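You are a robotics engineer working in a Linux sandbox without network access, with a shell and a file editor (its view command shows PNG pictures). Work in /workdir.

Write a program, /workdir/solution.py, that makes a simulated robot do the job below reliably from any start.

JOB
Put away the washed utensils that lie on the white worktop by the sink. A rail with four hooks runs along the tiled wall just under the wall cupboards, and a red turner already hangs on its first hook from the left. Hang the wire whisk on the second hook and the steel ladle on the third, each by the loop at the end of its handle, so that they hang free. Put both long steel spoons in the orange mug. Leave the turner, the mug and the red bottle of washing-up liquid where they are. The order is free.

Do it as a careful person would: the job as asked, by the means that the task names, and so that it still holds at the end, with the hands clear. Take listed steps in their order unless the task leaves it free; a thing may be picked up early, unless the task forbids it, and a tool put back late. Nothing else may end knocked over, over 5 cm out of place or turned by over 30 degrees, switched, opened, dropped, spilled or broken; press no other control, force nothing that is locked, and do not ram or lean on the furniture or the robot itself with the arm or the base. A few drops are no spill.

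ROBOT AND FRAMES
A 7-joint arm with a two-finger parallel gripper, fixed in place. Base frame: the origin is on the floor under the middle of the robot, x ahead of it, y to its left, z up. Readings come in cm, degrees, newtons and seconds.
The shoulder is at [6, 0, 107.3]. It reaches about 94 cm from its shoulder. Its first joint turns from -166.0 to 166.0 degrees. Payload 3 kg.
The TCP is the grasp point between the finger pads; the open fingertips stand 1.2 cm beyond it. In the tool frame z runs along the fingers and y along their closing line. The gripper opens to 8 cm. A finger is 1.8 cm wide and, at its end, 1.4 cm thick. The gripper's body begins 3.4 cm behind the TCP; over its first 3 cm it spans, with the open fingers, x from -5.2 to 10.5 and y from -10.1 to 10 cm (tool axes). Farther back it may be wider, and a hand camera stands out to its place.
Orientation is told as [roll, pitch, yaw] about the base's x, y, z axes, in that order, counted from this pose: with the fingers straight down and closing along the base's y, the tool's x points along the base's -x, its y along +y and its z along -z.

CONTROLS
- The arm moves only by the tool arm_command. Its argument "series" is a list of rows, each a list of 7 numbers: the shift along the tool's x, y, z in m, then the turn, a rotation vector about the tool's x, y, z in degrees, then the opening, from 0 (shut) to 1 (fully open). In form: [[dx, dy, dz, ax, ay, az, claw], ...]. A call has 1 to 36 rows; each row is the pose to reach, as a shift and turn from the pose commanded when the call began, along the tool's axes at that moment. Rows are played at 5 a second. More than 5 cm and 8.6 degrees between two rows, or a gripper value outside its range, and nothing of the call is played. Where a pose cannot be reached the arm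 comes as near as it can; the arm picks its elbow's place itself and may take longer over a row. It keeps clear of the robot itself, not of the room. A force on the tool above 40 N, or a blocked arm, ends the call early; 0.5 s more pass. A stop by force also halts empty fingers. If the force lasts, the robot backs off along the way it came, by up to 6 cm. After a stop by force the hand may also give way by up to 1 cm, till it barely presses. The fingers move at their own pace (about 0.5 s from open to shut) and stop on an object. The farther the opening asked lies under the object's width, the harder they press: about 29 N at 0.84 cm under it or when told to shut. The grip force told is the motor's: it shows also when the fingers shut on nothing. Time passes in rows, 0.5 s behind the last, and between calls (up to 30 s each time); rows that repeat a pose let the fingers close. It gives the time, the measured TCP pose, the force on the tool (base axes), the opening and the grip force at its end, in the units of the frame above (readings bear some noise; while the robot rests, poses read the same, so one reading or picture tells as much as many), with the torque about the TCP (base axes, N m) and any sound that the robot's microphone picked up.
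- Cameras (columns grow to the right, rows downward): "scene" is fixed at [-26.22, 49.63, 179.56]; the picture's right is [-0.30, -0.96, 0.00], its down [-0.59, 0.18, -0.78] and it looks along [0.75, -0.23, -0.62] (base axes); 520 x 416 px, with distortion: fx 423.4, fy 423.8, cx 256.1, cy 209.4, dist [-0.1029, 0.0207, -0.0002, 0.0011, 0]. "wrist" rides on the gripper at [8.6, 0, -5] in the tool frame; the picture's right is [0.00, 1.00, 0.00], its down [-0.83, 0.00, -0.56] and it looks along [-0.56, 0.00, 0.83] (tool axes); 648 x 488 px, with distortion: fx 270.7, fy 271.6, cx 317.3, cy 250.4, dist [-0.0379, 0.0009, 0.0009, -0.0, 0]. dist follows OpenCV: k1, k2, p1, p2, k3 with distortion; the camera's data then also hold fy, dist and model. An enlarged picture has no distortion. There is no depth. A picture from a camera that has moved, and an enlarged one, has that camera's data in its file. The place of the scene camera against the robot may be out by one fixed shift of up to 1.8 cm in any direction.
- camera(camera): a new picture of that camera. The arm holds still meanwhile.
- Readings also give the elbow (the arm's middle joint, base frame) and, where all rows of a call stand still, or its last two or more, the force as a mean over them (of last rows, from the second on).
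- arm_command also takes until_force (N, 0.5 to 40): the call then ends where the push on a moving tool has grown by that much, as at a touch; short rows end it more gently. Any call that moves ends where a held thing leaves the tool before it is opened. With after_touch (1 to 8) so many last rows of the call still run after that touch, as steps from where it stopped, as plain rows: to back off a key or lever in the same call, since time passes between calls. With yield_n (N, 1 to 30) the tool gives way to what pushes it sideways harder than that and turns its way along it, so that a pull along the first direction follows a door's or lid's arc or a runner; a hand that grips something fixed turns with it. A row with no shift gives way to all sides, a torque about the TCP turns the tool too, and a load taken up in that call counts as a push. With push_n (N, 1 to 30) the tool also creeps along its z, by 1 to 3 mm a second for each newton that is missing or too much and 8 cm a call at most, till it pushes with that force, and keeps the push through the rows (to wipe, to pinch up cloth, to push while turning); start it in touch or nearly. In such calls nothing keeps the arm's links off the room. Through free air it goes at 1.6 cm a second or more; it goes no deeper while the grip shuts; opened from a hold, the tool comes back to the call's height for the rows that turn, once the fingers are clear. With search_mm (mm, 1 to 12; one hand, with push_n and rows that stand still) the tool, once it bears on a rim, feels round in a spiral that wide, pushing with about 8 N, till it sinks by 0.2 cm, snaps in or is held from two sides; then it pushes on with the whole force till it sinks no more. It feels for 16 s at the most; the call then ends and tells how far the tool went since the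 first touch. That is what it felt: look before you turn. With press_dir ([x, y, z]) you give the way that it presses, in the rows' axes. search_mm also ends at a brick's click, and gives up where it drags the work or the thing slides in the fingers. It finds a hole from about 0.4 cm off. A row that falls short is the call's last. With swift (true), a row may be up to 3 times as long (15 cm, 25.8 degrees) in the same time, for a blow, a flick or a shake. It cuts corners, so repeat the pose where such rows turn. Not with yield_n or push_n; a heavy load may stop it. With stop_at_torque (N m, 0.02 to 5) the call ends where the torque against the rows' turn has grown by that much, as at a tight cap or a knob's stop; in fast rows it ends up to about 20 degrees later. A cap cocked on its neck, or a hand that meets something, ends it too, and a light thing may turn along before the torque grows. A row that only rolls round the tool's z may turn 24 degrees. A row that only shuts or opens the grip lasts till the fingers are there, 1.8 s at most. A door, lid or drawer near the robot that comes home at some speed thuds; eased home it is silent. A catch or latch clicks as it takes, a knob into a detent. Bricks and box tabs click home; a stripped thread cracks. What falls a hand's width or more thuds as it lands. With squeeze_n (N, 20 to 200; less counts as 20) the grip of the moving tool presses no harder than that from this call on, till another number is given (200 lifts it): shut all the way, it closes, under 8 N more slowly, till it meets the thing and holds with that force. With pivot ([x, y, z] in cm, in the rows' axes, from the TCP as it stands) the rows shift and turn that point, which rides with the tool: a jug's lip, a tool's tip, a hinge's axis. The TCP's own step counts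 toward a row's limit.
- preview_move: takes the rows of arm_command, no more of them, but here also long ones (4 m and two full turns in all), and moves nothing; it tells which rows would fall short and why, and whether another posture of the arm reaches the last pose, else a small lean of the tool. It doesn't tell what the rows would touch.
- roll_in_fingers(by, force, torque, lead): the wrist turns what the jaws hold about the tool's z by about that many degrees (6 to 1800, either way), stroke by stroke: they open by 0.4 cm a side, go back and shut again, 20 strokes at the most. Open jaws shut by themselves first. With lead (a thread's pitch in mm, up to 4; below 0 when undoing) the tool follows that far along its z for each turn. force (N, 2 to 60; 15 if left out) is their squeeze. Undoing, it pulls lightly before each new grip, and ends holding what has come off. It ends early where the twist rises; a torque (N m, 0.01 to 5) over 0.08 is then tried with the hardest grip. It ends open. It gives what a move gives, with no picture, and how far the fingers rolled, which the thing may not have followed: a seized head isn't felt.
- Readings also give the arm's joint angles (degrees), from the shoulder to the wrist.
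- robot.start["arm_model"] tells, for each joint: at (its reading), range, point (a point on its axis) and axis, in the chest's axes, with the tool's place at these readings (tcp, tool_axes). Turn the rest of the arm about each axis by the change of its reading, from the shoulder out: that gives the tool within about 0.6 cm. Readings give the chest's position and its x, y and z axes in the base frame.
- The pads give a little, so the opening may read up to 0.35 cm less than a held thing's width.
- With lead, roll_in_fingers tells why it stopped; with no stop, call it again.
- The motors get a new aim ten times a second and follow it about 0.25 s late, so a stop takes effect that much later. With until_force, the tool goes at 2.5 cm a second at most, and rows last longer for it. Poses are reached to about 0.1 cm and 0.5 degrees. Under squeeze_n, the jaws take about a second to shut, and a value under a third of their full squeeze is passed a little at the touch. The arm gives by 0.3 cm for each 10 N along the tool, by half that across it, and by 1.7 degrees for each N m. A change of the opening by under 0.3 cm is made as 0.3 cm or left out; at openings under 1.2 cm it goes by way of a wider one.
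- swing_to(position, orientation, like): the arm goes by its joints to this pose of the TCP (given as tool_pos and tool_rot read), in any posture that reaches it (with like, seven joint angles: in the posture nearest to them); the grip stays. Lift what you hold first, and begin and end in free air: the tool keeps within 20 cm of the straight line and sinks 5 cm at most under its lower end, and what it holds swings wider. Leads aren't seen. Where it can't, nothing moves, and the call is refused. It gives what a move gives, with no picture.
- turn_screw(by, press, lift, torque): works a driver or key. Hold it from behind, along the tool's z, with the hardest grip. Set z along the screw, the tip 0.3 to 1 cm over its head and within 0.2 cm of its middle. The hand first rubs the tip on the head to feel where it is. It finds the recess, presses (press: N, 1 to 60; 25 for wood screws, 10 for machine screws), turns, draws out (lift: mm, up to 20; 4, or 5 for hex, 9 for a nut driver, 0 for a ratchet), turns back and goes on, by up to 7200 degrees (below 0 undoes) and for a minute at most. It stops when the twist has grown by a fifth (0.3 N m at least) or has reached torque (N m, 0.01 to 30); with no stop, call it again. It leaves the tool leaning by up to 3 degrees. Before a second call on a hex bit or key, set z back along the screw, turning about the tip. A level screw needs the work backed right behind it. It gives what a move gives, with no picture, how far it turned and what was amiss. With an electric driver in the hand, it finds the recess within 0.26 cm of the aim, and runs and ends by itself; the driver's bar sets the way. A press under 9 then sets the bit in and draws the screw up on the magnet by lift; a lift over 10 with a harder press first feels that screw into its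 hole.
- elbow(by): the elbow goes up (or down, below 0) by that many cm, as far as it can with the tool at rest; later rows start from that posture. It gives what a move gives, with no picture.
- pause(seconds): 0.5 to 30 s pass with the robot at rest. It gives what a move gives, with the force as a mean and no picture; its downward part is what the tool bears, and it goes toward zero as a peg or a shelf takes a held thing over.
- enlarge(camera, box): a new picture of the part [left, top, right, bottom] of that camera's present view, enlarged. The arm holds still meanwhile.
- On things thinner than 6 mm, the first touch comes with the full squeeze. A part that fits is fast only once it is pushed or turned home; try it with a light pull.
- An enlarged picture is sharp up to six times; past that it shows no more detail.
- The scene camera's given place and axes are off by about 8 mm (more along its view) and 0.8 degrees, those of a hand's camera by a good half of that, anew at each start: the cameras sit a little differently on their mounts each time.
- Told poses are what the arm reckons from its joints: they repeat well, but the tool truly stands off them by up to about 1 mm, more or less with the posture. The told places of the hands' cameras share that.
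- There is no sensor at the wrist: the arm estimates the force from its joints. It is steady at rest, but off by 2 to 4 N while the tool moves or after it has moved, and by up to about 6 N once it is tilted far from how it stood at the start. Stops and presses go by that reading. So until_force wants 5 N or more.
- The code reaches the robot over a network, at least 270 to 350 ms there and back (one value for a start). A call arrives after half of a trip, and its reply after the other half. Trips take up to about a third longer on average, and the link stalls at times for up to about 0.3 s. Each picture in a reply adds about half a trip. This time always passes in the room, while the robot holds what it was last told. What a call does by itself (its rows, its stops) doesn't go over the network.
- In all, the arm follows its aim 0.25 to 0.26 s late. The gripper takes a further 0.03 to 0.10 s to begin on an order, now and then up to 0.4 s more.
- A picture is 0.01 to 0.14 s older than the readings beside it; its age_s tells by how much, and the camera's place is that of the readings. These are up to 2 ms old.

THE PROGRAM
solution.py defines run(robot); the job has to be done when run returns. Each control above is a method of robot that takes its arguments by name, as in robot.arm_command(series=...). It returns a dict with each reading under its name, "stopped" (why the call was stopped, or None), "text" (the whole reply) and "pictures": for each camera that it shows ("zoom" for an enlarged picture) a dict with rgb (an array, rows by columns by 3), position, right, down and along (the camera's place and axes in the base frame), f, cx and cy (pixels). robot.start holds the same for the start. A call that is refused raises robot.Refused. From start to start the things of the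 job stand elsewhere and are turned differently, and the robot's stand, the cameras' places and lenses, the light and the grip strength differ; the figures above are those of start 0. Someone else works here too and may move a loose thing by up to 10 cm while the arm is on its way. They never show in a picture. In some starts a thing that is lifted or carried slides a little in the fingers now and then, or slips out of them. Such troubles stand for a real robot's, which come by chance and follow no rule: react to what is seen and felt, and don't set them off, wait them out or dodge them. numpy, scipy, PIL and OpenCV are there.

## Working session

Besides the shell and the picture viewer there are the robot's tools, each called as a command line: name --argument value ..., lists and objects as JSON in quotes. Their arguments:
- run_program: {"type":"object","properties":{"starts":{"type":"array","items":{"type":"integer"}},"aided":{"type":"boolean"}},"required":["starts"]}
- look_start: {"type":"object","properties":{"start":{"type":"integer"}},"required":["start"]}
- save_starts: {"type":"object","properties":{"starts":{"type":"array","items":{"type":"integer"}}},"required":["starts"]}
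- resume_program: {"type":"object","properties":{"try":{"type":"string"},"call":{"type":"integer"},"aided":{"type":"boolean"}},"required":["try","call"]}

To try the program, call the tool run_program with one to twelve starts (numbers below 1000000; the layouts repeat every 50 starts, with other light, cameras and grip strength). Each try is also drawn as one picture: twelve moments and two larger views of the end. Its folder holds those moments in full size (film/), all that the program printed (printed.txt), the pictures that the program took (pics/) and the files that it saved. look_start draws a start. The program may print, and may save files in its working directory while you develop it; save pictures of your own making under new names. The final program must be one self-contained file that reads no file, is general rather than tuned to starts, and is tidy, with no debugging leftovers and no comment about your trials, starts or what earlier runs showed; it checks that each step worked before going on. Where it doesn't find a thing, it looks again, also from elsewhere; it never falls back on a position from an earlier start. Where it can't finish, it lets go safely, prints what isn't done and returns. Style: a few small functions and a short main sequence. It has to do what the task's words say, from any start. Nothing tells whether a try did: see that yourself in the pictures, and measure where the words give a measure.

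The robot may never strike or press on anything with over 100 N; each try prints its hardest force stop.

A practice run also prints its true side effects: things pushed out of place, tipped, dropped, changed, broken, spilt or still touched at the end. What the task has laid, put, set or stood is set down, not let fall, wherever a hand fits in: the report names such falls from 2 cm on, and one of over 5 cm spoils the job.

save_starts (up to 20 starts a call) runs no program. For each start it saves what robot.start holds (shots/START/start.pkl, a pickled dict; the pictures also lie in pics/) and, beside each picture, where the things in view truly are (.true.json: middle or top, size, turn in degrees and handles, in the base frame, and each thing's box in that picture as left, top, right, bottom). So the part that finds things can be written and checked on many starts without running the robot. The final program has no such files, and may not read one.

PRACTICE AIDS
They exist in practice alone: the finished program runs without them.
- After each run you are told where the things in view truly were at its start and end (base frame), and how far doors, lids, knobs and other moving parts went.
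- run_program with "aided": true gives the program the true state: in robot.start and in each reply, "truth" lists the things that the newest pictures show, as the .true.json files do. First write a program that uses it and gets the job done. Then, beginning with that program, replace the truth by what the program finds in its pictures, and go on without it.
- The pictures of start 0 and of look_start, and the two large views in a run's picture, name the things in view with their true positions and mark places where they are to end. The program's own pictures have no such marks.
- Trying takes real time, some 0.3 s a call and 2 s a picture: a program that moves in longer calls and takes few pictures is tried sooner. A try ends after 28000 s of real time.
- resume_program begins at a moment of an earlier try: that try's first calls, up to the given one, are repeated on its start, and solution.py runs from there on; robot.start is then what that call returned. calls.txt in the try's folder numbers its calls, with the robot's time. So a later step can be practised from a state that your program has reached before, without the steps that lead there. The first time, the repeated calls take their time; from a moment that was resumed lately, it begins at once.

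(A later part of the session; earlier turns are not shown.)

```bash
cd /workdir && wc -l src/*.py && cat src/h_pick.py
```

```text
   81 src/a_geometry.py
  100 src/b_model.py
  255 src/c_arm.py
  182 src/d_view.py
   33 src/e_kitchen.py
  131 src/f_things.py
   55 src/g_survey.py
  196 src/h_pick.py
  156 src/i_hang.py
  111 src/j_mug.py
   72 src/k_job.py
 1372 total


# ---------------------------------------------------------------- picking up and laying down

FINGERTIPS = np.array(list(itertools.product((-0.9, 0.9), (-1, 1), [1.2])))


def grip(along, slant, roll=0.0, height=0.0, swivel=0.0):
    """The tool's pose on a handle, so far from its end, with the camera on the end's side."""
    return pose((-along, 0, height)) @ turn(Z, swivel) @ turn(X, 180 + roll) @ turn(Y, slant)


def grips(kind, place):
    """Ways to take a thing that lies in this pose, with their costs.  The ladle must be held where it balances."""
    roll = roll_of(place)
    if kind is WHISK:
        return [(abs(along - 9) + abs(lean - roll - 5) / 5 - slant / 10, grip(along, slant, lean - roll))
                for along in (8, 9) for slant in (18, 26) for lean in range(-15, 16, 6)]
    if kind is LADLE:
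        return [(cost + abs(swivel) / 5, grip(along, slant, np.clip(roll, -12, 12) - roll, 0.87, swivel))
                for cost, (along, slant) in enumerate(((18, -3), (17, 0), (18, -9))) for swivel in (-8, 0, 8)]
    return [(abs(along - 5) / 3 + abs(swivel) / 10 - slant / 10, grip(along, slant - 1.2, 0, 0, swivel))
            for along in (2, 3, 4, 5, 6) for slant in (-3, -9) for swivel in (-15, 0, 15)]


def on_top(tool, kind):
    """The pose, raised till the fingertips just clear the worktop; for a flat spoon they press on it lightly."""
    lowest = carry(tool, FINGERTIPS * (1, kind.opening / 2 + 1.3, 1))[:, 2].min()
    return pose(max(0, WORKTOP + (-0.13 if kind is SPOON else 0.08) - lowest) * Z) @ tool


def overlooking(tool, place):
    """A pose above a grip from which the camera sees the handle up to its end."""
    return back(tool, 12) @ pose(max(0, between(tool, place)[0, 3] - 6) * X)


def plan_grip(arm, name, place):
    """The handiest grip on a thing, as a pose on the thing, and the posture from which to come down to it."""
    kind = KINDS[name]
    costs, tools = zip(*[(cost, on_top(place @ hold, kind)) for cost, hold in grips(kind, place)])
    with arm.allowing(name):
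        order = arm.ranked(tools, costs, kind.opening)
        ways = [[overlooking(tools[k], place), back(tools[k], 4), tools[k], pose(13 * Z) @ tools[k]] for k in order]
        number, joints = arm.plan(ways, kind.opening)
    return between(place, tools[order[number]]), joints


def can_grip(arm, name, place):
    with contextlib.suppress(Failed):
        return bool(plan_grip(arm, name, place))


def align_end(view, kind, place, guess):
    """The pose, slid along the handle to where its end shows, or to where that was guessed if it is out of view."""
    along, slides = unit(place[:3, 0] * (1, 1, 0)), np.linspace(-4, 4, 321)
    poses = np.array([pose(along * (slide + along @ (guess - place)[:3, 3])) @ place for slide in slides])
    end = kind.outline[kind.outline[:, 0] == kind.outline[:, 0].max()]
    return poses[np.argmax(match([view], end, poses, 1.1) - 0.1 * np.abs(slides))]


def look_closely(arm, name, place, spread=1.0):
    """Where a thing lies now, as seen from here, after a guess."""
    kind = KINDS[name]
    view = arm.look(carry(place, kind.outline[:, :3]), 2 * spread)
    if arm.holding:
        view.hide(carry_balls(arm.tool @ arm.held, KINDS[arm.holding].balls))
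    view = view.in_colour() if kind is MUG else view
    found, _ = settle([view], kind, place, spread)
    score = match([view], kind.outline, found[None], 1.1, slack=2)[0] / max(view.shows(carry(found, kind.outline[:, :3])), 0.25)
    note("close", name, score, as_six(between(place, found)), view.index)
    if score < 0.45:
        raise Failed(f"the {name} is no longer where it was seen")
    if kind in (LADLE, SPOON):
        found = align_end(view, kind, found, place)
        note("end", between(place, found)[0, 3], view.shows(carry(found, [1.5 * X])))
    arm.clutter[name] = carry_balls(found, kind.balls)
    return found


def find_loop(arm, place):
    """The whisk's pose with its loop in the x-z plane, from a look at the loop from each side."""
    views = []
    for side in (-1, 1):
        look_down(arm, place[:3, 3], 20, carry(place, (-3, side * 11, 0)) * (1, 1, 0) - place[:3, 3] * (1, 1, 0))
        place = look_closely(arm, "whisk", place)
        views.append(arm.look(carry(place, [(0.5, 0, 0), (-3, 0, 0)]), 1.5))
    place = fit(views, WHISK_LOOP, place, (0.2, 0.15, 0.15, 20, 0.5, 1), 2, tries=2)[0]
    place, score = max((fit(views, WHISK_LOOP, place @ turn(X, roll), (0.1, 0.05, 0.05, 10, 0.3, 0.5), 1.5, tries=1) for roll in range(0, 180, 36)),
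                       key=lambda found: found[1])
    note("loop", score, place[:3, 3], roll_of(place), view_ids(views))
    if score < 0.3:
        raise Failed("the whisk's loop can't be made out")
    return place @ turn(X, 180 * (place[2, 2] < 0))


def check_grip(arm, name):
    if abs(arm.width - KINDS[name].width) > 0.4:
        raise Failed(f"the {name} is not between the fingers")


def loop_shift(view, held):
    """How far along the handle the held whisk's loop has slid, and how clearly it shows, edge on, as a short bar."""
    grid = flat_grid(((-3, -0.26), (3, 0.27)), 0.17, 0.02)
    edges = np.minimum(np.abs(view.sample(view.slopes(1.2)[..., 0], carry(held, grid))).max(1), 1) - 0.5
    edges *= view.sample(view.mask, carry(held, grid)).min(1)
    scores = np.correlate(edges, np.repeat([-1, 1, -1], (22, 53, 22)), "same") / 48
    best = np.argmax(scores - 0.05 * np.abs(grid[:, 0, 0]))
    return grid[best, 0, 0] + 0.02, scores[best]


def see_held(arm):
    """Bring the held thing's pose up to date."""
    name, held, kind = arm.holding, arm.held, KINDS[arm.holding]
    check_grip(arm, name)
    view = arm.look(carry(arm.tool @ held, [*kind.shown[:, :3], *[X] * (kind is WHISK)]), 1).in_hand()
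    facing = held @ turn(X, np.degrees(np.arctan(held[1, 2] / held[1, 1])))
    pinch = facing @ pose(np.linalg.inv(facing)[:3, 3])
    found, score = fit([view], moved(between(pinch, facing), kind.shown), pinch, kind.play, 1.2, flipped=1, toll=0.01)
    held = found @ between(pinch, held)
    note("held", name, score, as_six(between(pinch, found)), arm.width, view.index)
    if kind is WHISK:
        shift, score = loop_shift(view, found @ between(pinch, facing))
        held = held @ pose(shift * X)
        note("bar", shift, score)
    if score < 0.3:
        raise Failed(f"the {name} has shifted in the fingers")
    take_hold(arm, name, held)


def take_hold(arm, name, held):
    balls = KINDS[name].balls
    arm.holding, arm.held, arm.load = name, held, carry_balls(held, balls[balls[:, 0] < -5])


def close_on(arm, name, place):
    """Shut the fingers on a thing that lies on the worktop; gives its pose in the tool's frame."""
    kind, roll = KINDS[name], turn(X, roll_of(place))
    hold, joints = plan_grip(arm, name, place)
    arm.travel(joints)
    arm.opening = kind.opening
    for spread in (1, 0.4):
        place = look_closely(arm, name, place, spread) @ roll
        tool = on_top(place @ hold, kind)
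        arm.move(back(tool, 4))
    arm.move(*[back(tool, distance) for distance in (0.6, 0.4, 0.3, 0.2, 0.1, 0)], step=0.7, until_force=10)
    note("down", as_six(between(tool, arm.tool)), arm.reading["ft_force"], arm.reading["stopped"])
    if np.linalg.norm(between(tool, arm.tool)[:3, 3]) > 0.5:
        raise Failed(f"the fingers met something on their way to the {name}")
    arm.move(openings=(0, 0, 0))
    note("grip", arm.width, arm.reading["grip_force"])
    check_grip(arm, name)
    held = between(arm.tool, place)
    held = turn(Z, -heading(held[:3, 0])) @ held
    held[1, 3] = 0
    return held


def pick(arm, name, place):
    """Lift a thing off the worktop."""
    if name == "whisk":
        place = find_loop(arm, place)
    take_hold(arm, name, close_on(arm, name, place))
    del arm.clutter[name]
    arm.move(pose(2 * Z) @ arm.aim, step=0.7)
    arm.move(pose(11 * Z) @ arm.aim, step=2)
    see_held(arm)


def lay_down(arm):
    """Lay the held thing on a free part of the worktop; the whisk with its loop as upright as the hand can turn it."""
    name, kind = arm.holding, KINDS[arm.holding]
    options = [(np.hypot(x + 35, y + 26) / 10 + abs(yaw) / 90 + abs(roll) / 6,
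                pose((x, y, kind.height)) @ turn(Z, yaw) @ pose(13 * X) @ kind.lying @ turn(X, roll))
               for x in range(-45, -24, 5) for y in range(-56, -13, 6) for yaw in (0, 90, -90, 180)
               for roll in (range(-90, 90, 6) if kind is WHISK else [0])]
    costs, places = zip(*[(cost, place) for cost, place in options if on_worktop(carry(place, kind.balls[:, :3]), 4)])
    tools = [on_top(arm.tool_for(place), kind) for place in places]
    order = [k for k in arm.ranked(tools, np.array(costs), kind.opening) if tools[k][2, 2] < -0.5]
    number, joints = arm.plan([[pose(13 * Z) @ tools[k], tools[k]] for k in order], kind.opening, 11)
    note("lay down", name, as_six(places[order[number]]))
    arm.travel(joints)
    arm.move(pose(5 * Z) @ tools[order[number]])
    arm.move(tools[order[number]], step=0.4, until_force=12)
    arm.clutter[name] = carry_balls(places[order[number]], kind.balls)
    arm.release([kind.opening] * 3, 11)


def free_hand(arm):
    """Lay down what the hand may hold, and open it clear of things."""
    arm.move(openings=[arm.opening] * 2)
    if arm.holding and arm.width > 0.12:
        lay_down(arm)
    elif arm.opening < 8:
        arm.holding, arm.load = None, NO_BALLS
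        rooms = arm.hand_room(np.array([back(arm.aim, distance) for distance in range(9)]), 8)
        arm.release([min(8, arm.width + 1.2)] * 2, np.minimum(rooms, 3).argmax() if arm.aim[2, 3] > OVER_THINGS else 9)
```

```bash
cd /workdir && cat src/f_things.py
```

```text
# ---------------------------------------------------------------- the things

class Kind:
    """A kind of thing.  Its origin is at the end of its handle, and its x axis points out of that end."""

    def __init__(self, outline, balls, rests, width=0.0, shown=None, play=None):
        self.outline, self.balls = np.vstack(outline), np.vstack(balls)
        self.rests = [pose((WORKTOP + height) * Z) @ turn(Y, pitch) @ turn(X, roll) for height, pitch, roll in rests]  # the usual one first
        self.width, self.opening = width, width + 1.8  # where it is gripped
        self.shown, self.play = shown, play            # the outline that shows in the hand, and the slips that it can tell


def strip(*corners, spacing=0.4, rim=1e-4):
    """The outline of a flat strip, given the corners of its left edge with x growing."""
    left = np.array([(x, y - rim, z, rim) for x, y, z in corners])
    return np.vstack([rod(*side, spacing=spacing, sides=(1,), face=Z) for side in (left, left[::-1] * (1, -1, 1, 1))])


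WHISK = Kind([rod((-11.3, 0, 0, 1.03), (-1, 0, 0, 1.03)), edge((-0.8, 0.9, 0), (-0.8, -0.9, 0), spacing=0.15),
              rod((-26.3, 0, 0, 2.35), (-24, 0, 0, 2.75), (-22, 0, 0, 2.55), (-20, 0, 0, 2.1), (-16, 0, 0, 1.15), (-12, 0, 0, 0.6), spacing=0.6)],
             [ball_row((-3, 0, 0, 1.1), (-16, 0, 0, 1.1), 8), ball_row((-19, 0, 0, 2), (-25, 0, 0, 3.2), 4)],
             [(0.98, 4.1, 0)], width=2.08, shown=rod((-5, 0, 0, 1.04), (-1.1, 0, 0, 1.04), spacing=0.1), play=(0, 0.15, 0, 0, 0, 0.4))
WHISK_LOOP = np.vstack([rod((-0.6, 0, -0.43, 0.1), *np.c_[carry(turn(X, 90), arc(0.5, 0.5, -90, 90, 9)), np.full(9, 0.1)], (-0.6, 0, 0.43, 0.1), spacing=0.06),
                        rod((-6, 0, 0, 1.04), (-1.1, 0, 0, 1.04), spacing=0.12)])
LADLE_STRIP = [(-16, 0.55, 0.87), (-15, 0.565, 0.87), (-13, 0.6, 0.87), (-11, 0.645, 0.87), (-9.3, 0.688, 0.87)]
LADLE_ROLLED = np.array([(1.6, -4.3, 30), (1.55, -1.3, 54), (1.2, 5, 84), (1.3, 11.6, 115), (1.3, 16.8, 150)])
LADLE_BOWL = np.array([-26, 0, 5.3])
LADLE = Kind([strip((-22, 0.5, 1.1), (-17.4, 0.53, 0.9), *LADLE_STRIP, (-5, 0.83, 0.87), (-2.4, 0.96, 0.87), (0.3, 1.02, 0.87), rim=0.1),
              moved(pose((-25.3, 0, 5.5)) @ turn(Y, 86), rod(*np.c_[arc(4, 4, count=33), np.full(33, 0.05)], spacing=0.5, sides=(1,), face=Z)),
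              rod((-27.8, 0, 5.2, 3.7), (-25.5, 0, 5.5, 4.1), spacing=0.3)],
             [ball_row((-3, 0, 0.9, 1), (-24, 0, 1.2, 1), 12), carry_balls(pose((-27, 0, 5.3)) @ turn(Y, 82), np.c_[arc(2.3, 2.3, count=7), np.full(7, 2.3)])],
             [(1.6, -5.3, 0), (1, 19, 180), *LADLE_ROLLED, *LADLE_ROLLED * (1, 1, -1)],
             width=1.14, shown=strip(*LADLE_STRIP, spacing=0.1), play=(0, 0.2, 0.4, 0, 7, 0.7))
SPOON_BOWL = moved(pose((-18.35, 0, 0)), edge(*arc(2.58, 1.98, 345, 15), spacing=0.3))
SPOON = Kind([strip((-15.8, 0.29, 0), (0, 0.46, 0), spacing=0.5), SPOON_BOWL, edge((0, 0.46, 0), (0, -0.46, 0), spacing=0.15)],
             [ball_row((-0.4, 0, 0, 0.5), (-15.4, 0, 0, 0.5), 16), np.c_[arc(1.8, 1.2, count=9) - (18.35, 0, 0), np.full(9, 0.8)]],
             [(0.3, 1.2, 0)], width=0.82, play=(0.5, 0.2, 0.15, 0, 3, 0.8),
             shown=np.vstack([strip((-15.8, 0.29, 0), (0, 0.46, 0), spacing=0.5), SPOON_BOWL, edge((0, 0.46, 0), (0, -0.46, 0), spacing=0.06)]))
MUG_HANDLE = np.array([(4.2, 0, -1.5, 0.55), (6.4, 0, -1.5, 0.55), (7.3, 0, -2.6, 0.55), (7.2, 0, -5, 0.55), (6, 0, -6.6, 0.55), (4.2, 0, -7, 0.55)])
MUG = Kind([rod(*np.c_[arc(3.88, 3.88, count=49), np.full(49, 0.18)], spacing=0.2), rod((0, 0, -8, 3.9), (0, 0, -0.5, 4)), rod(*MUG_HANDLE, spacing=0.25)],
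           [np.c_[arc(3.3, 3.3, count=13) - (0, 0, z), np.full(13, 1)] for z in (0.8, 2.8, 4.8, 6.8)] + [MUG_HANDLE + (0, 0, 0, 0.4)],
           [(9.3, 0, 0)])
SINK_BOX = [(SINK[0], SINK[2], 0), (SINK[1], SINK[3], 99)]
WORK_AREA = ((FRONT - 12, RIGHT_END - 6), (WALL - 1, 0))


def on_worktop(points, margin):
    balls = np.c_[points, np.full(len(points), margin)]
    return points[:, 0].min() > FRONT + margin and points[:, 1].min() > RIGHT_END + margin and gap_to_boxes(balls, np.array([SINK_BOX])) > 0


def may_lie(kind, place):
    """Whether the worktop bears a thing in this pose, with nothing in its way."""
    balls = carry_balls(place, kind.balls)
    return on_worktop(np.average(balls[:, :3], 0, balls[:, 3])[None], 0.1) and gap_to_boxes(balls, FURNITURE[2:]) > -2


def level(place):
    """The frame on the floor under a thing, with its heading."""
    return pose(place[:3, 3] * (1, 1, 0)) @ turn(Z, heading(place[:3, 0]))


def roll_of(place):
    """By how much a thing is rolled about its handle."""
    return np.degrees(np.arctan2(place[2, 1], place[2, 2]))


def settle(view, kind, guess, spread=1.0, tries=4):
    """The pose near the guess in which a thing lies on the worktop, and how well it matches there."""
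    middle = level(guess) @ pose(kind.outline[:, :3].mean(0) * (1, 1, 0) + WORKTOP * Z)
    found, score = fit([view], moved(between(middle, guess), kind.outline), middle, np.array([0.8, 0.4, 0, 0, 0, 2.5]) * spread, tries=tries)
    return found @ between(middle, guess), score


def likeness(views, kind, place):
    """How well a thing in this pose agrees with the views; the weakest quarter of its outline counts most."""
    outline = kind.outline
    shown = sum(view.sample(view.mask, carry(place, outline[None, :, :3]))[0].astype(float) for view in views)
    scores = sum(view.edge_fit(outline, place[None], 1.1, 0.5, 1)[0] for view in views) / np.maximum(shown, 1)
    left = outline[:, 1] + outline[:, 3] * outline[:, 6] > 0
    quarters = 2 * left + (outline[:, 0] > np.median(outline[:, 0]))
    return (scores.mean() + min(scores[quarters == k].mean() for k in range(4))) / 2


def bare_grid(height):
    """A level grid at a height over the worktop, and which of its cells are clear of its edges and of the furniture."""
    grid = flat_grid(WORK_AREA, WORKTOP, 0.35)
    bare = gap_to_boxes(np.dstack([grid, np.ones(grid.shape[:2])])[:, :, None], np.r_[FURNITURE[2:], [SINK_BOX]]) > 0
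    return grid + height * Z, bare & (np.abs(grid[..., 0] - FRONT) > 1) & (grid[..., 1] > RIGHT_END + 1)


def sightings(views, kind):
    """Poses in which a thing of this kind may lie on the worktop, each with how well it matches."""
    grid, bare = bare_grid(np.median(carry(kind.rests[0], kind.outline[:, :3])[:, 2]) - WORKTOP)
    for view in views:
        for guess in search(view.flat_slopes(grid) * bare[..., None], grid, kind.outline, range(0, 360, 3), 3):
            place = settle(view, kind, level(guess) @ kind.rests[0], 0.6, 1)[0]
            yield place, likeness(views, kind, place)


def dark_patches(views):
    """The three darkest patches of the size of the ladle's bowl: the points under them, and how dark they are."""
    grid, bare = bare_grid(4.3)
    shown = np.array([view.sample(view.mask, grid) * bare * (grid[..., 0] > FRONT) for view in views])
    shades = [ndimage.gaussian_filter(view.sample(view.shade, grid), 0.7) for view in views]
    dark = np.clip([2 * cv2.morphologyEx(shade, cv2.MORPH_BLACKHAT, np.ones((33, 33))) - 0.6 for shade in shades], 0, 1)
    patches = ndimage.gaussian_filter((shown * dark).sum(0) / np.maximum(shown.sum(0), 1), 6)
    for _ in range(3):
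        _, darkness, _, (j, i) = cv2.minMaxLoc(patches)
        cv2.circle(patches, (j, i), 16, 0, -1)
        yield grid[i, j] * (1, 1, 0), darkness


def ladle_sightings(views):
    """The ladle may have rolled on its bowl, so that is sought first, and then the handle all round it."""
    around = np.array([[turn(Z, yaw) @ pose(-carry(rest, LADLE_BOWL) * (1, 1, 0)) @ rest for yaw in np.arange(0, 360, 1.5)] for rest in LADLE.rests])
    for patch, darkness in dark_patches(views):
        poses = pose(patch) @ around
        scores = np.array([match(views, LADLE.outline, row, 1.1, slack=4) for row in poses])
        for k, view in itertools.product(np.argsort(-scores.max(1))[:4], views):
            place = settle(view, LADLE, poses[k, scores[k].argmax()], 0.6, 1)[0]
            astray = np.linalg.norm((carry(place, LADLE_BOWL) - patch)[:2])
            yield place, (scores[k].max() + likeness(views, LADLE, place)) / 2 - 0.03 * astray ** 2 + 0.4 * (darkness - 0.5)


def spot(views, kind):
    """The pose in which a thing of this kind most likely lies on the worktop, and how well it matches."""
    found = ladle_sightings(views) if kind is LADLE else sightings(views, kind)
    return max(((place, score * may_lie(kind, place)) for place, score in found), key=lambda one: one[1])
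```

```bash
cd /workdir && cat src/a_geometry.py src/b_model.py src/c_arm.py
```

```text
"""Hang the whisk and the ladle on their hooks and stand both long spoons in the mug.

Lengths are in cm, angles in degrees and poses are 4 x 4 matrices.  Once the kitchen has been found in the
pictures, all is reckoned in its frame: x towards the wall, y to the left along it, z up from the floor, with
the origin under the second hook.
"""
import collections
import contextlib
import copy
import itertools

import cv2
import numpy as np
from scipy import ndimage
from scipy.spatial.transform import Rotation

X, Y, Z = np.eye(3)
RANDOM = np.random.default_rng(0)


class Failed(Exception):
    """A step did not work."""


# ---------------------------------------------------------------- geometry

def unit(v):
    return np.asarray(v, float) / np.linalg.norm(v, axis=-1, keepdims=True)


def pose(position=(0, 0, 0), axes=np.eye(3)):
    T = np.eye(4)
    T[:3, :3], T[:3, 3] = axes, position
    return T


def turn(axis, angle):
    return pose(axes=Rotation.from_rotvec(np.asarray(axis, float) * angle, degrees=True).as_matrix())


def nudge(six):
    """The pose made of a shift and a rotation vector."""
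    return pose(six[:3]) @ turn(six[3:], 1)


def as_six(T):
    return np.r_[T[:3, 3], Rotation.from_matrix(T[:3, :3]).as_rotvec(degrees=True)]


def between(A, B):
    """Pose B as seen from pose A."""
    return np.linalg.solve(A, B)


def back(tool, distance):
    return tool @ pose(-distance * Z)


def heading(v):
    return np.degrees(np.arctan2(v[1], v[0]))


def carry(T, points):
    return np.asarray(points, float) @ T[:3, :3].T + T[:3, 3]


def carry_balls(T, balls):
    return np.c_[carry(T, balls[:, :3]), balls[:, 3]]


def ball_row(first, last, count):
    """Balls (x, y, z, radius) evenly spaced from one to another."""
    return np.linspace(first, last, count)


def glide(A, B, step, swivel):
    """Poses after A up to B, at most so many cm and degrees apart."""
    six = as_six(between(A, B))
    count = int(max(np.linalg.norm(six[:3]) / step, np.linalg.norm(six[3:]) / swivel)) + 1
    return [A @ nudge(six * (k + 1) / count) for k in range(count)]


# ---------------------------------------------------------------- the arm and the kitchen as bodies

LINKS = [(0, 0, 0), (0, 0, -90), (0, 31.6, 90), (8.25, 0, 90), (-8.25, 38.4, -90), (0, 0, 90), (8.8, 0, 90)]
SENSE, ZERO = np.array([1, 1, 1, -1, 1, -1, 1]), np.array([0, 0, 0, 0, 0, 180, 180])
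LOWEST, HIGHEST = np.array([-160, -95, -160, 33, -160, -29, -206]), np.array([160, 95, 160, 166, 160, 157, 116])
SHOULDER, WRIST_TO_TCP = np.array([6, 0, 107.3]), 20.7
FINGERS_DOWN = np.diag([-1.0, 1, -1])
ARM_BALLS = {2: [(0, 0, -18, 6.2), (0, 0, -10, 6.2), (4, 2, -4, 6.2), (8.25, 5, 0, 6)],
             3: [(0, 0, 5, 6), (-4, 4, 1, 6.2), (-8.25, 10, 0, 6.2)],
             4: [(0, 0, -22, 6), (0, 4, -18, 5), (0, 8, -13, 3.8), (0, 9, -8, 3.8), (0, 8.3, 0, 5.2), (0, 4, 0, 5.4)],
             5: [(0, 0, 0.8, 5.2), (8.8, 4.3, 0, 5.3), (8.8, -1.5, 0, 4.8)]}
HAND_BALLS = np.vstack([ball_row((0, -8.3, z, 2.1), (0, 8.3, z, 2.1), 9) for z in (-5.2, -8.2)]
                       + [[(0, 0, -13.5, 5), (0, 7.5, -12, 2.8), (0, -7.5, -12, 2.8), (-3.8, 0, -6.4, 2.9),
                           (5.5, 0, -8, 1.4), (9.4, 0, -6.2, 2.4)]])
STAND_BALLS = np.vstack([ball_row((4, 0, 80, 11), (6, 0, 107, 10), 4), ball_row((-16, 17, 76, 4), (-16, 17, 150, 4), 14),
                         ball_row((-13, 10, 155, 9), (-13, 26, 155, 9), 3)])

WORKTOP = 91.0
FRONT, RIGHT_END, WALL = -56.2, -92.3, 5.5
SINK = (-46.7, 3.3, -6.8, 46.2)
FURNITURE = np.array([                                 # boxes: lowest corner, highest corner
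    [(FRONT, -300, 0), (99, 300, WORKTOP)],
    [(FRONT - 4, -300, 0), (99, 300, 86)],             # handles of the floor units
    [(WALL, -300, 0), (99, 300, 300)],
    [(-27.8, -300, 151.5), (99, 300, 300)],            # wall cupboards
    [(-32.5, -300, 155), (99, 300, 300)],              # their handles
    [(1.2, -30, 146), (99, 20, 150)],                  # rail
    [(-22.5, 18, 110), (3, 23, 128.5)],                # tap
    [(-5, 10, 91), (3, 26, 112)],
    [(-22, 32, 91), (99, 300, 128)],                   # second tap and soap
    [(-60, 50, 91), (99, 300, 135)],                   # things beyond the sink
    [(-1.5, 8.3, 119), (2, 11.7, 144)],                # turner
    [(-2, 6, 110), (2, 14, 120)],
    [(-7, -42.5, 91), (2, -33, 114)],                  # bottle
    [(-25.2, -67.5, 91), (99, -44.2, 117)],            # waste dryer
    [(-28.5, -60.5, 110), (-24, -51, 116)],            # the handle of its lid
    [(-25, -91, 91), (99, -69.5, 132.5)],              # water purifier
    [(-39, -91, 116), (99, -69.5, 132.5)],
    [(-37.5, -88.5, 91), (99, -71.5, 93.3)],           # its tray
    [(-60, -300, 0), (99, -93, 104)],                  # things on the next table
    [(-30, -300, 0), (99, -91, 150)]])


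def link_poses(base, joints):
    """For n postures, the poses of the seven links and of the tool: n x 8 x 4 x 4."""
    angles = np.radians(np.atleast_2d(joints) * SENSE + ZERO)
    T, poses = base @ pose(SHOULDER), []
    for (length, offset, twist), c, s in zip(LINKS, np.cos(angles.T), np.sin(angles.T)):
        ct, st = np.cos(np.radians(twist)), np.sin(np.radians(twist))
        step = np.tile([[0, 0, 0, length], [0, 0, -st, -st * offset], [0, 0, ct, ct * offset], [0, 0, 0, 1]], (len(c), 1, 1))
        step[:, :3, :2] = np.array([[c, -s], [s * ct, c * ct], [s * st, c * st]]).transpose(2, 0, 1)
        T = T @ step
        poses.append(T)
    return np.stack(poses + [T @ pose(WRIST_TO_TCP * Z)], 1)


def solve_joints(base, goal, seeds, rounds=40):
    """The postures near the seeds that bring the tool to the goal, and which of them do."""
    joints = np.array(np.atleast_2d(seeds), float)
    for _ in range(rounds):
        links = link_poses(base, joints)
        tool = links[:, 7]
        miss = np.c_[(goal[:3, 3] - tool[:, :3, 3]) / 30,
                     Rotation.from_matrix(goal[:3, :3] @ tool[:, :3, :3].transpose(0, 2, 1)).as_rotvec()]
        there = np.abs(miss).max(1) < 0.002
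        if there.all():
            break
        axes = links[:, :7, :3, 2] * SENSE[:, None]
        J = np.concatenate([np.cross(axes, tool[:, None, :3, 3] - links[:, :7, :3, 3]) / 30, axes], 2)
        J[((joints <= LOWEST) | (joints >= HIGHEST)) & (RANDOM.random(joints.shape) < 0.7)] = 0
        step = (J @ np.linalg.solve(J.transpose(0, 2, 1) @ J + 0.001 * np.eye(6), miss[..., None]))[..., 0]
        step *= 0.5 / np.maximum(np.abs(step).max(1, keepdims=True), 0.5)
        joints = np.clip(joints + np.degrees(step), LOWEST, HIGHEST)
    return joints, there


def placed(poses, balls):
    """Balls that ride on each of n poses: n x balls x 4."""
    balls = np.asarray(balls, float)
    centres = balls[:, :3] @ poses[:, :3, :3].transpose(0, 2, 1) + poses[:, None, :3, 3]
    return np.concatenate([centres, np.broadcast_to(balls[:, 3:], centres.shape[:2] + (1,))], 2)


def gap_to_boxes(balls, boxes):
    x, y, z = (np.maximum(boxes[:, 0, k] - balls[..., k, None], balls[..., k, None] - boxes[:, 1, k]) for k in range(3))
    distance = np.sqrt(sum(np.maximum(outside, 0) ** 2 for outside in (x, y, z))) + np.minimum(np.maximum(np.maximum(x, y), z), 0)
    return (distance.min(-1) - balls[..., 3]).min(-1, initial=99)


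def gap_to_balls(balls, others):
    a, b = balls[..., :3], others[..., :3].swapaxes(-1, -2)
    distance = np.sqrt(np.abs((a ** 2).sum(-1, keepdims=True) + (b ** 2).sum(-2, keepdims=True) - 2 * a @ b))
    return ((distance - others[..., None, :, 3]).min(-1, initial=99) - balls[..., 3]).min(-1, initial=99)


def finger_balls(opening):
    return np.array([(x, side * (opening / 2 + y), z, r) for side in (-1, 1)
                     for x, y, z, r in ((0.3, 0.7, 0.5, 0.7), (-0.3, 0.7, 0.5, 0.7), (0, 0.7, -0.5, 0.9), (0, 1.7, -2.2, 1.2))])


# ---------------------------------------------------------------- moving

NO_BALLS = np.zeros((0, 4))
MOST_ELBOW_LEAN = 0.55                                 # the sine of it; farther out the robot picks postures of its own
OVER_THINGS = WORKTOP + 9                              # between places the hand keeps above all that lies about


def connect(ends, free):
    """A chain of postures between two, by two random trees that grow together."""
    trees = [[[end]] for end in ends]
    for attempt in range(1500):
        sample = ends[0] + RANDOM.random() * (ends[1] - ends[0]) + RANDOM.normal(0, min(8 + attempt / 3, 60), 7)
        sample, reached = np.clip(sample, LOWEST, HIGHEST), []
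        for tree in trees:
            branch = min(tree, key=lambda way: np.linalg.norm(way[-1] - sample))
            nearer = branch[-1] + 20 * unit(sample - branch[-1] + 1e-9)
            if free(branch[-1], sample):
                tree.append(branch + [sample])
                reached.append(tree[-1])
            elif free(branch[-1], nearer):
                tree.append(branch + [nearer])
        if len(reached) == 2:
            return reached[0] + reached[1][-2::-1]
    raise Failed("no free way for the arm")


def shortened(way, free):
    """The chain of postures, with its corners left out or pulled in as far as there is room."""
    for _ in range(30 * len(way)):
        k = RANDOM.integers(1, len(way) - 1)
        corner = way[k] + RANDOM.random(7) ** 2 * ((way[k - 1] + way[k + 1]) / 2 - way[k])
        if len(way) > 3 and free(way[k - 1], way[k + 1]):
            del way[k]
        elif free(way[k - 1], corner, way[k + 1]):
            way[k] = corner
    return way


class Arm:
    """The robot, with what is known of the room round it."""

    def __init__(self, robot):
        self.robot = robot
        self.base = np.eye(4)                          # the robot's place in the kitchen
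        self.mount = np.eye(4)                         # the hand camera's true place, seen from its told one
        self.clutter = {}                              # balls round each loose thing, by name
        self.holding, self.held = None, np.eye(4)      # the name of the held thing and its pose in the tool's frame
        self.load = NO_BALLS                           # balls round it, in the same frame
        self.refused = []                              # postures that the robot would not go to
        self.reading = robot.start
        self.told = self.measured()                    # the pose last commanded, in the robot's frame
        self.opening = min(8.0, self.width)

    def measured(self):
        axes = Rotation.from_euler("xyz", self.reading["tool_rot"], degrees=True).as_matrix() @ FINGERS_DOWN
        return pose(self.reading["tool_pos"], axes)

    tool = property(lambda self: self.base @ self.measured())
    aim = property(lambda self: self.base @ self.told)
    joints = property(lambda self: np.array(self.reading["joint angles"], float))
    width = property(lambda self: self.reading["gripper_width"])

    @contextlib.contextmanager
    def allowing(self, name):
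        """For a while, let the hand come to the named thing."""
        balls = self.clutter.pop(name)
        try:
            yield
        finally:
            self.clutter[name] = balls

    def emptied(self):
        """A twin for planning that leaves the load out."""
        twin = copy.copy(self)
        twin.load = NO_BALLS
        return twin

    def tool_for(self, place):
        """The tool's pose that puts the held thing in this one."""
        return place @ np.linalg.inv(self.held)

    def gap(self, balls, boxes=FURNITURE):
        """For n sets of balls, the room that each leaves."""
        around = np.vstack([carry_balls(self.base, STAND_BALLS[4:]), *self.clutter.values()])
        return np.minimum(gap_to_boxes(balls, boxes), gap_to_balls(balls, around))

    def hand_room(self, tools, opening=None):
        """For n poses of the tool, the room round the hand and its load.  Only the fingers may touch the worktop."""
        fingers = np.vstack([finger_balls(self.opening if opening is None else opening), self.load])
        return np.minimum(self.gap(placed(tools, HAND_BALLS)), self.gap(placed(tools, fingers), FURNITURE[2:]) + 0.3)

    def room(self, joints, opening=None, above=0):
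        """For n postures, the room round the arm, its hand and its load; the last two also keep above a height."""
        links = link_poses(self.base, joints)
        limbs = {k: placed(links[:, k], balls) for k, balls in ARM_BALLS.items()}
        hand, load = placed(links[:, 7], np.vstack([HAND_BALLS, finger_balls(self.opening)])), placed(links[:, 7], self.load)
        trunk = np.concatenate([limbs[2], placed(np.tile(self.base, (len(links), 1, 1)), STAND_BALLS[:4])], 1)
        return np.min([self.hand_room(links[:, 7], opening), self.gap(np.concatenate([*limbs.values()], 1)) - 1,
                       gap_to_balls(np.concatenate([limbs[5], hand], 1), trunk) - 1,
                       gap_to_balls(load, np.concatenate([trunk, limbs[3], limbs[4]], 1)),
                       np.concatenate([hand, load], 1).dot([0, 0, 1, -1]).min(1) - above,
                       60 * (MOST_ELBOW_LEAN - np.abs(links[:, 3, 2, 2])),
                       *[np.abs(joints - posture).max(1) / 4 - 2 for posture in self.refused]], 0)

    def ranked(self, tools, costs, opening=None):
        """The numbers of those poses that are free and within reach, the cheapest and most comfortable first."""
        tools = np.array(tools)
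        wrist = tools[:, :3, 3] - WRIST_TO_TCP * tools[:, :3, 2] - carry(self.base, SHOULDER)
        reach = np.hypot((wrist * tools[:, :3, 2]).sum(1), np.linalg.norm(np.cross(wrist, tools[:, :3, 2]), axis=1) - LINKS[6][0])
        room = self.hand_room(tools, opening)
        costs = costs + 2 * np.exp(-np.maximum(room, 0)) + np.exp((np.abs(reach - 47) - 23) / 2)
        return [k for k in np.argsort(costs) if room[k] > 0.4 and 22 < reach[k] < 70.8]

    def plan(self, ways, opening, away=0):
        """Of the ways, which come best first, an early one that the arm follows with ease: its number and first posture.

        At the end of a way the hand lets go and draws back by 'away'."""
        options, empty = [], self.emptied()
        for number, way in enumerate(ways):
            if options and len(options) > 4 * (min(options)[0] - 1):
                break
            poses = [T for A, B in zip(way, way[1:]) for T in glide(A, B, 3, 10)]
            retreat = glide(way[-1], back(way[-1], away), 3, 10)
            if min(self.hand_room(np.array([way[0], *poses]), opening).min(), empty.hand_room(np.array(retreat), opening).min()) > 0.3:
                starts = self.postures(way[0])
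                paths = self.follow(starts[self.room(starts, opening) > 0.3][:12], poses + retreat)
                rooms = np.array([min(self.room(path[:-len(retreat)], opening).min(), empty.room(path, opening).min()) for path in paths])
                costs = [self.strain(path).max() + np.abs(path[0] - self.joints).mean() / 100 for path in paths] + np.exp(-rooms)
                if (rooms > 0.3).any():
                    best = np.argmin(costs + 99 * (rooms <= 0.3))
                    options.append((costs[best] + len(options) / 10, number, paths[best][0]))
        if not options:
            raise Failed("the arm can't get there")
        return min(options)[1:]

    def postures(self, goal, count=60):
        """Postures that put the tool at the goal, the handiest first."""
        seeds = RANDOM.uniform(LOWEST, HIGHEST, (count, 7))
        reach = carry(np.linalg.inv(self.base), goal[:3, 3]) - SHOULDER
        seeds[:, :3] = RANDOM.normal((np.degrees(np.arctan2(reach[1], reach[0])), 10, 0), (35, 30, 45), (count, 3))
        seeds[0] = self.joints
        joints, there = solve_joints(self.base, goal, np.clip(seeds, LOWEST, HIGHEST))
        joints = joints[there]
        return joints[np.argsort(self.strain(joints) + np.abs(joints - self.joints).mean(1) / 100)]

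    def strain(self, joints):
        """How near postures are to the joints' limits, to a straight wrist and to a dropped elbow."""
        slack = np.minimum(joints - LOWEST, HIGHEST - joints)
        elbow = link_poses(self.base, joints)[:, 3, 2, 3]
        return np.exp(-slack / 8).sum(1) + np.exp(-(joints[:, 5] / 12) ** 2) / 2 + (140 - elbow) / 25

    def follow(self, starts, poses):
        """The postures that the arm passes through along the poses, from each of the starts from which it can."""
        paths = starts[:, None]
        for goal in poses:
            joints, there = solve_joints(self.base, goal, paths[:, -1], 12)
            paths = np.hstack([paths, joints[:, None]])[there & (np.abs(joints - paths[:, -1]).max(1) < 30)]
        return paths

    def route(self, goal):
        """Postures on a free way from the present one to the goal."""
        ends = np.array([self.joints, goal])
        at_ends = self.room(ends, above=OVER_THINGS)

        def free(*corners):
            line = np.vstack([np.linspace(a, b, int(np.abs(b - a).max() / 2) + 2) for a, b in zip(corners, corners[1:])])
            from_ends = np.abs(line[:, None] - ends).max(2)
            return (self.room(line, above=OVER_THINGS) > np.minimum(3, (at_ends - 0.3 + from_ends / 12).min(1))).all()

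        return ends if free(*ends) else shortened(connect(ends, free), free)

    def swing(self, start, goal):
        """Go straight in the joints, in steps that are the shorter the less room there is; tells whether the arm did."""
        line = np.linspace(start, goal, 9)
        tools = link_poses(np.eye(4), line)[:, 7]
        places = tools[:, :3, 3]
        bulge = np.linalg.norm(places - np.linspace(places[0], places[-1], 9), axis=1).max()
        if np.abs(goal - start).max() > max(22, 4 * self.room(line).min()) or bulge > 6 or places[:, 2].min() < places[[0, -1], 2].min() - 2:
            return self.swing(start, line[4]) and self.swing(line[4], goal)
        with contextlib.suppress(self.robot.Refused):
            angles = Rotation.from_matrix(tools[-1, :3, :3] @ FINGERS_DOWN).as_euler("xyz", degrees=True)
            self.reading = self.robot.swing_to(position=places[-1].tolist(), orientation=angles.tolist(), like=goal.tolist())
            self.arrived(tools[-1])
            if np.abs(self.joints - goal)[3:].max() < 8:
                return True
        note("refused", start, goal, self.joints)
        self.refused.append(goal)
        return False

    def arrived(self, told, may_stop=False):
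        off = as_six(between(told, self.measured()))
        short = np.linalg.norm(off[:3]) > 0.8 or np.linalg.norm(off[3:]) > 4
        self.told = self.measured() if self.reading["stopped"] or short else told
        if (self.reading["stopped"] or short) and not may_stop:
            raise Failed(f"the arm stopped: {self.reading['stopped'] or 'short of its aim'}")

    def travel(self, goal):
        for _ in range(4):
            way = self.route(goal)
            if all(self.swing(start, end) for start, end in zip(way, way[1:])):
                return
        raise Failed("the arm refuses to go there")

    def move(self, *poses, step=4.0, swivel=8.0, openings=(), **options):
        """Take the tool through the poses in straight lines, then the fingers through the openings."""
        rows = [(T, self.opening) for A, B in zip((self.aim, *poses), poses) for T in glide(A, B, step, swivel)]
        rows += [(poses[-1] if poses else self.aim, opening) for opening in openings]
        self.opening = rows[-1][1]
        for k in range(0, len(rows), 36):
            series = [[*(as_six(between(self.aim, T)) / (100, 100, 100, 1, 1, 1)), opening / 8] for T, opening in rows[k:k + 36]]
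            self.reading = self.robot.arm_command(series=np.array(series).tolist(), **options)
            self.arrived(between(self.base, rows[k:k + 36][-1][0]), "until_force" in options)
            if self.reading["stopped"]:
                break

    def release(self, openings, distance):
        """Open the fingers step by step, draw the hand straight back and open it fully."""
        self.move(openings=openings)
        self.holding, self.load = None, NO_BALLS
        self.move(back(self.aim, distance), step=1.5, openings=[8, 8])

    def look(self, points=None, margin=1.0):
        """A picture from the hand camera, enlarged round the points if any are given."""
        if points is None:
            return View(self, self.robot.camera(camera="wrist")["pictures"]["wrist"])
        start = self.robot.start["pictures"]["wrist"]
        size = np.array(start["rgb"].shape[1::-1])
        seen = carry(np.linalg.inv(self.tool @ self.lens), np.atleast_2d(points))
        pixels = start["f"] * seen[:, :2] / seen[:, 2:] + (start["cx"], start["cy"])
        half = np.ptp(pixels, axis=0) / 2 + margin * start["f"] / seen[:, 2].min()
        half = size * np.clip((half / size).max(), 1 / 12, 0.499)
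        middle = np.clip((pixels.max(0) + pixels.min(0)) / 2, half, size - half)
        box = np.r_[middle - half, middle + half].round().astype(int).tolist()
        return View(self, self.robot.enlarge(camera="wrist", box=box)["pictures"]["zoom"])

    @property
    def lens(self):
        """The hand camera's pose in the tool's frame."""
        start = self.robot.start
        axes = Rotation.from_euler("xyz", start["tool_rot"], degrees=True).as_matrix() @ FINGERS_DOWN
        return between(pose(start["tool_pos"], axes), camera_pose(start["pictures"]["wrist"])) @ self.mount

    def face(self, target, eyes, rolls=range(0, 360, 30)):
        """Go where the hand camera looks at the target from the first of the eyes that it can get to."""
        for eye in eyes:
            along = unit(np.subtract(target, eye))
            right = unit(np.cross(along, Z + 0.01 * X))
            upright = pose(eye, np.c_[right, np.cross(along, right), along])
            joints = np.vstack([self.postures(upright @ turn(Z, roll) @ turn(X, -12) @ np.linalg.inv(self.lens), 8) for roll in rolls])
            joints = joints[self.room(joints, above=OVER_THINGS) > 2]
            if len(joints):
                return self.travel(joints[np.argmin(self.strain(joints) + np.abs(joints - self.joints).mean(1) / 25)])
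        raise Failed("no free place to look from")
```

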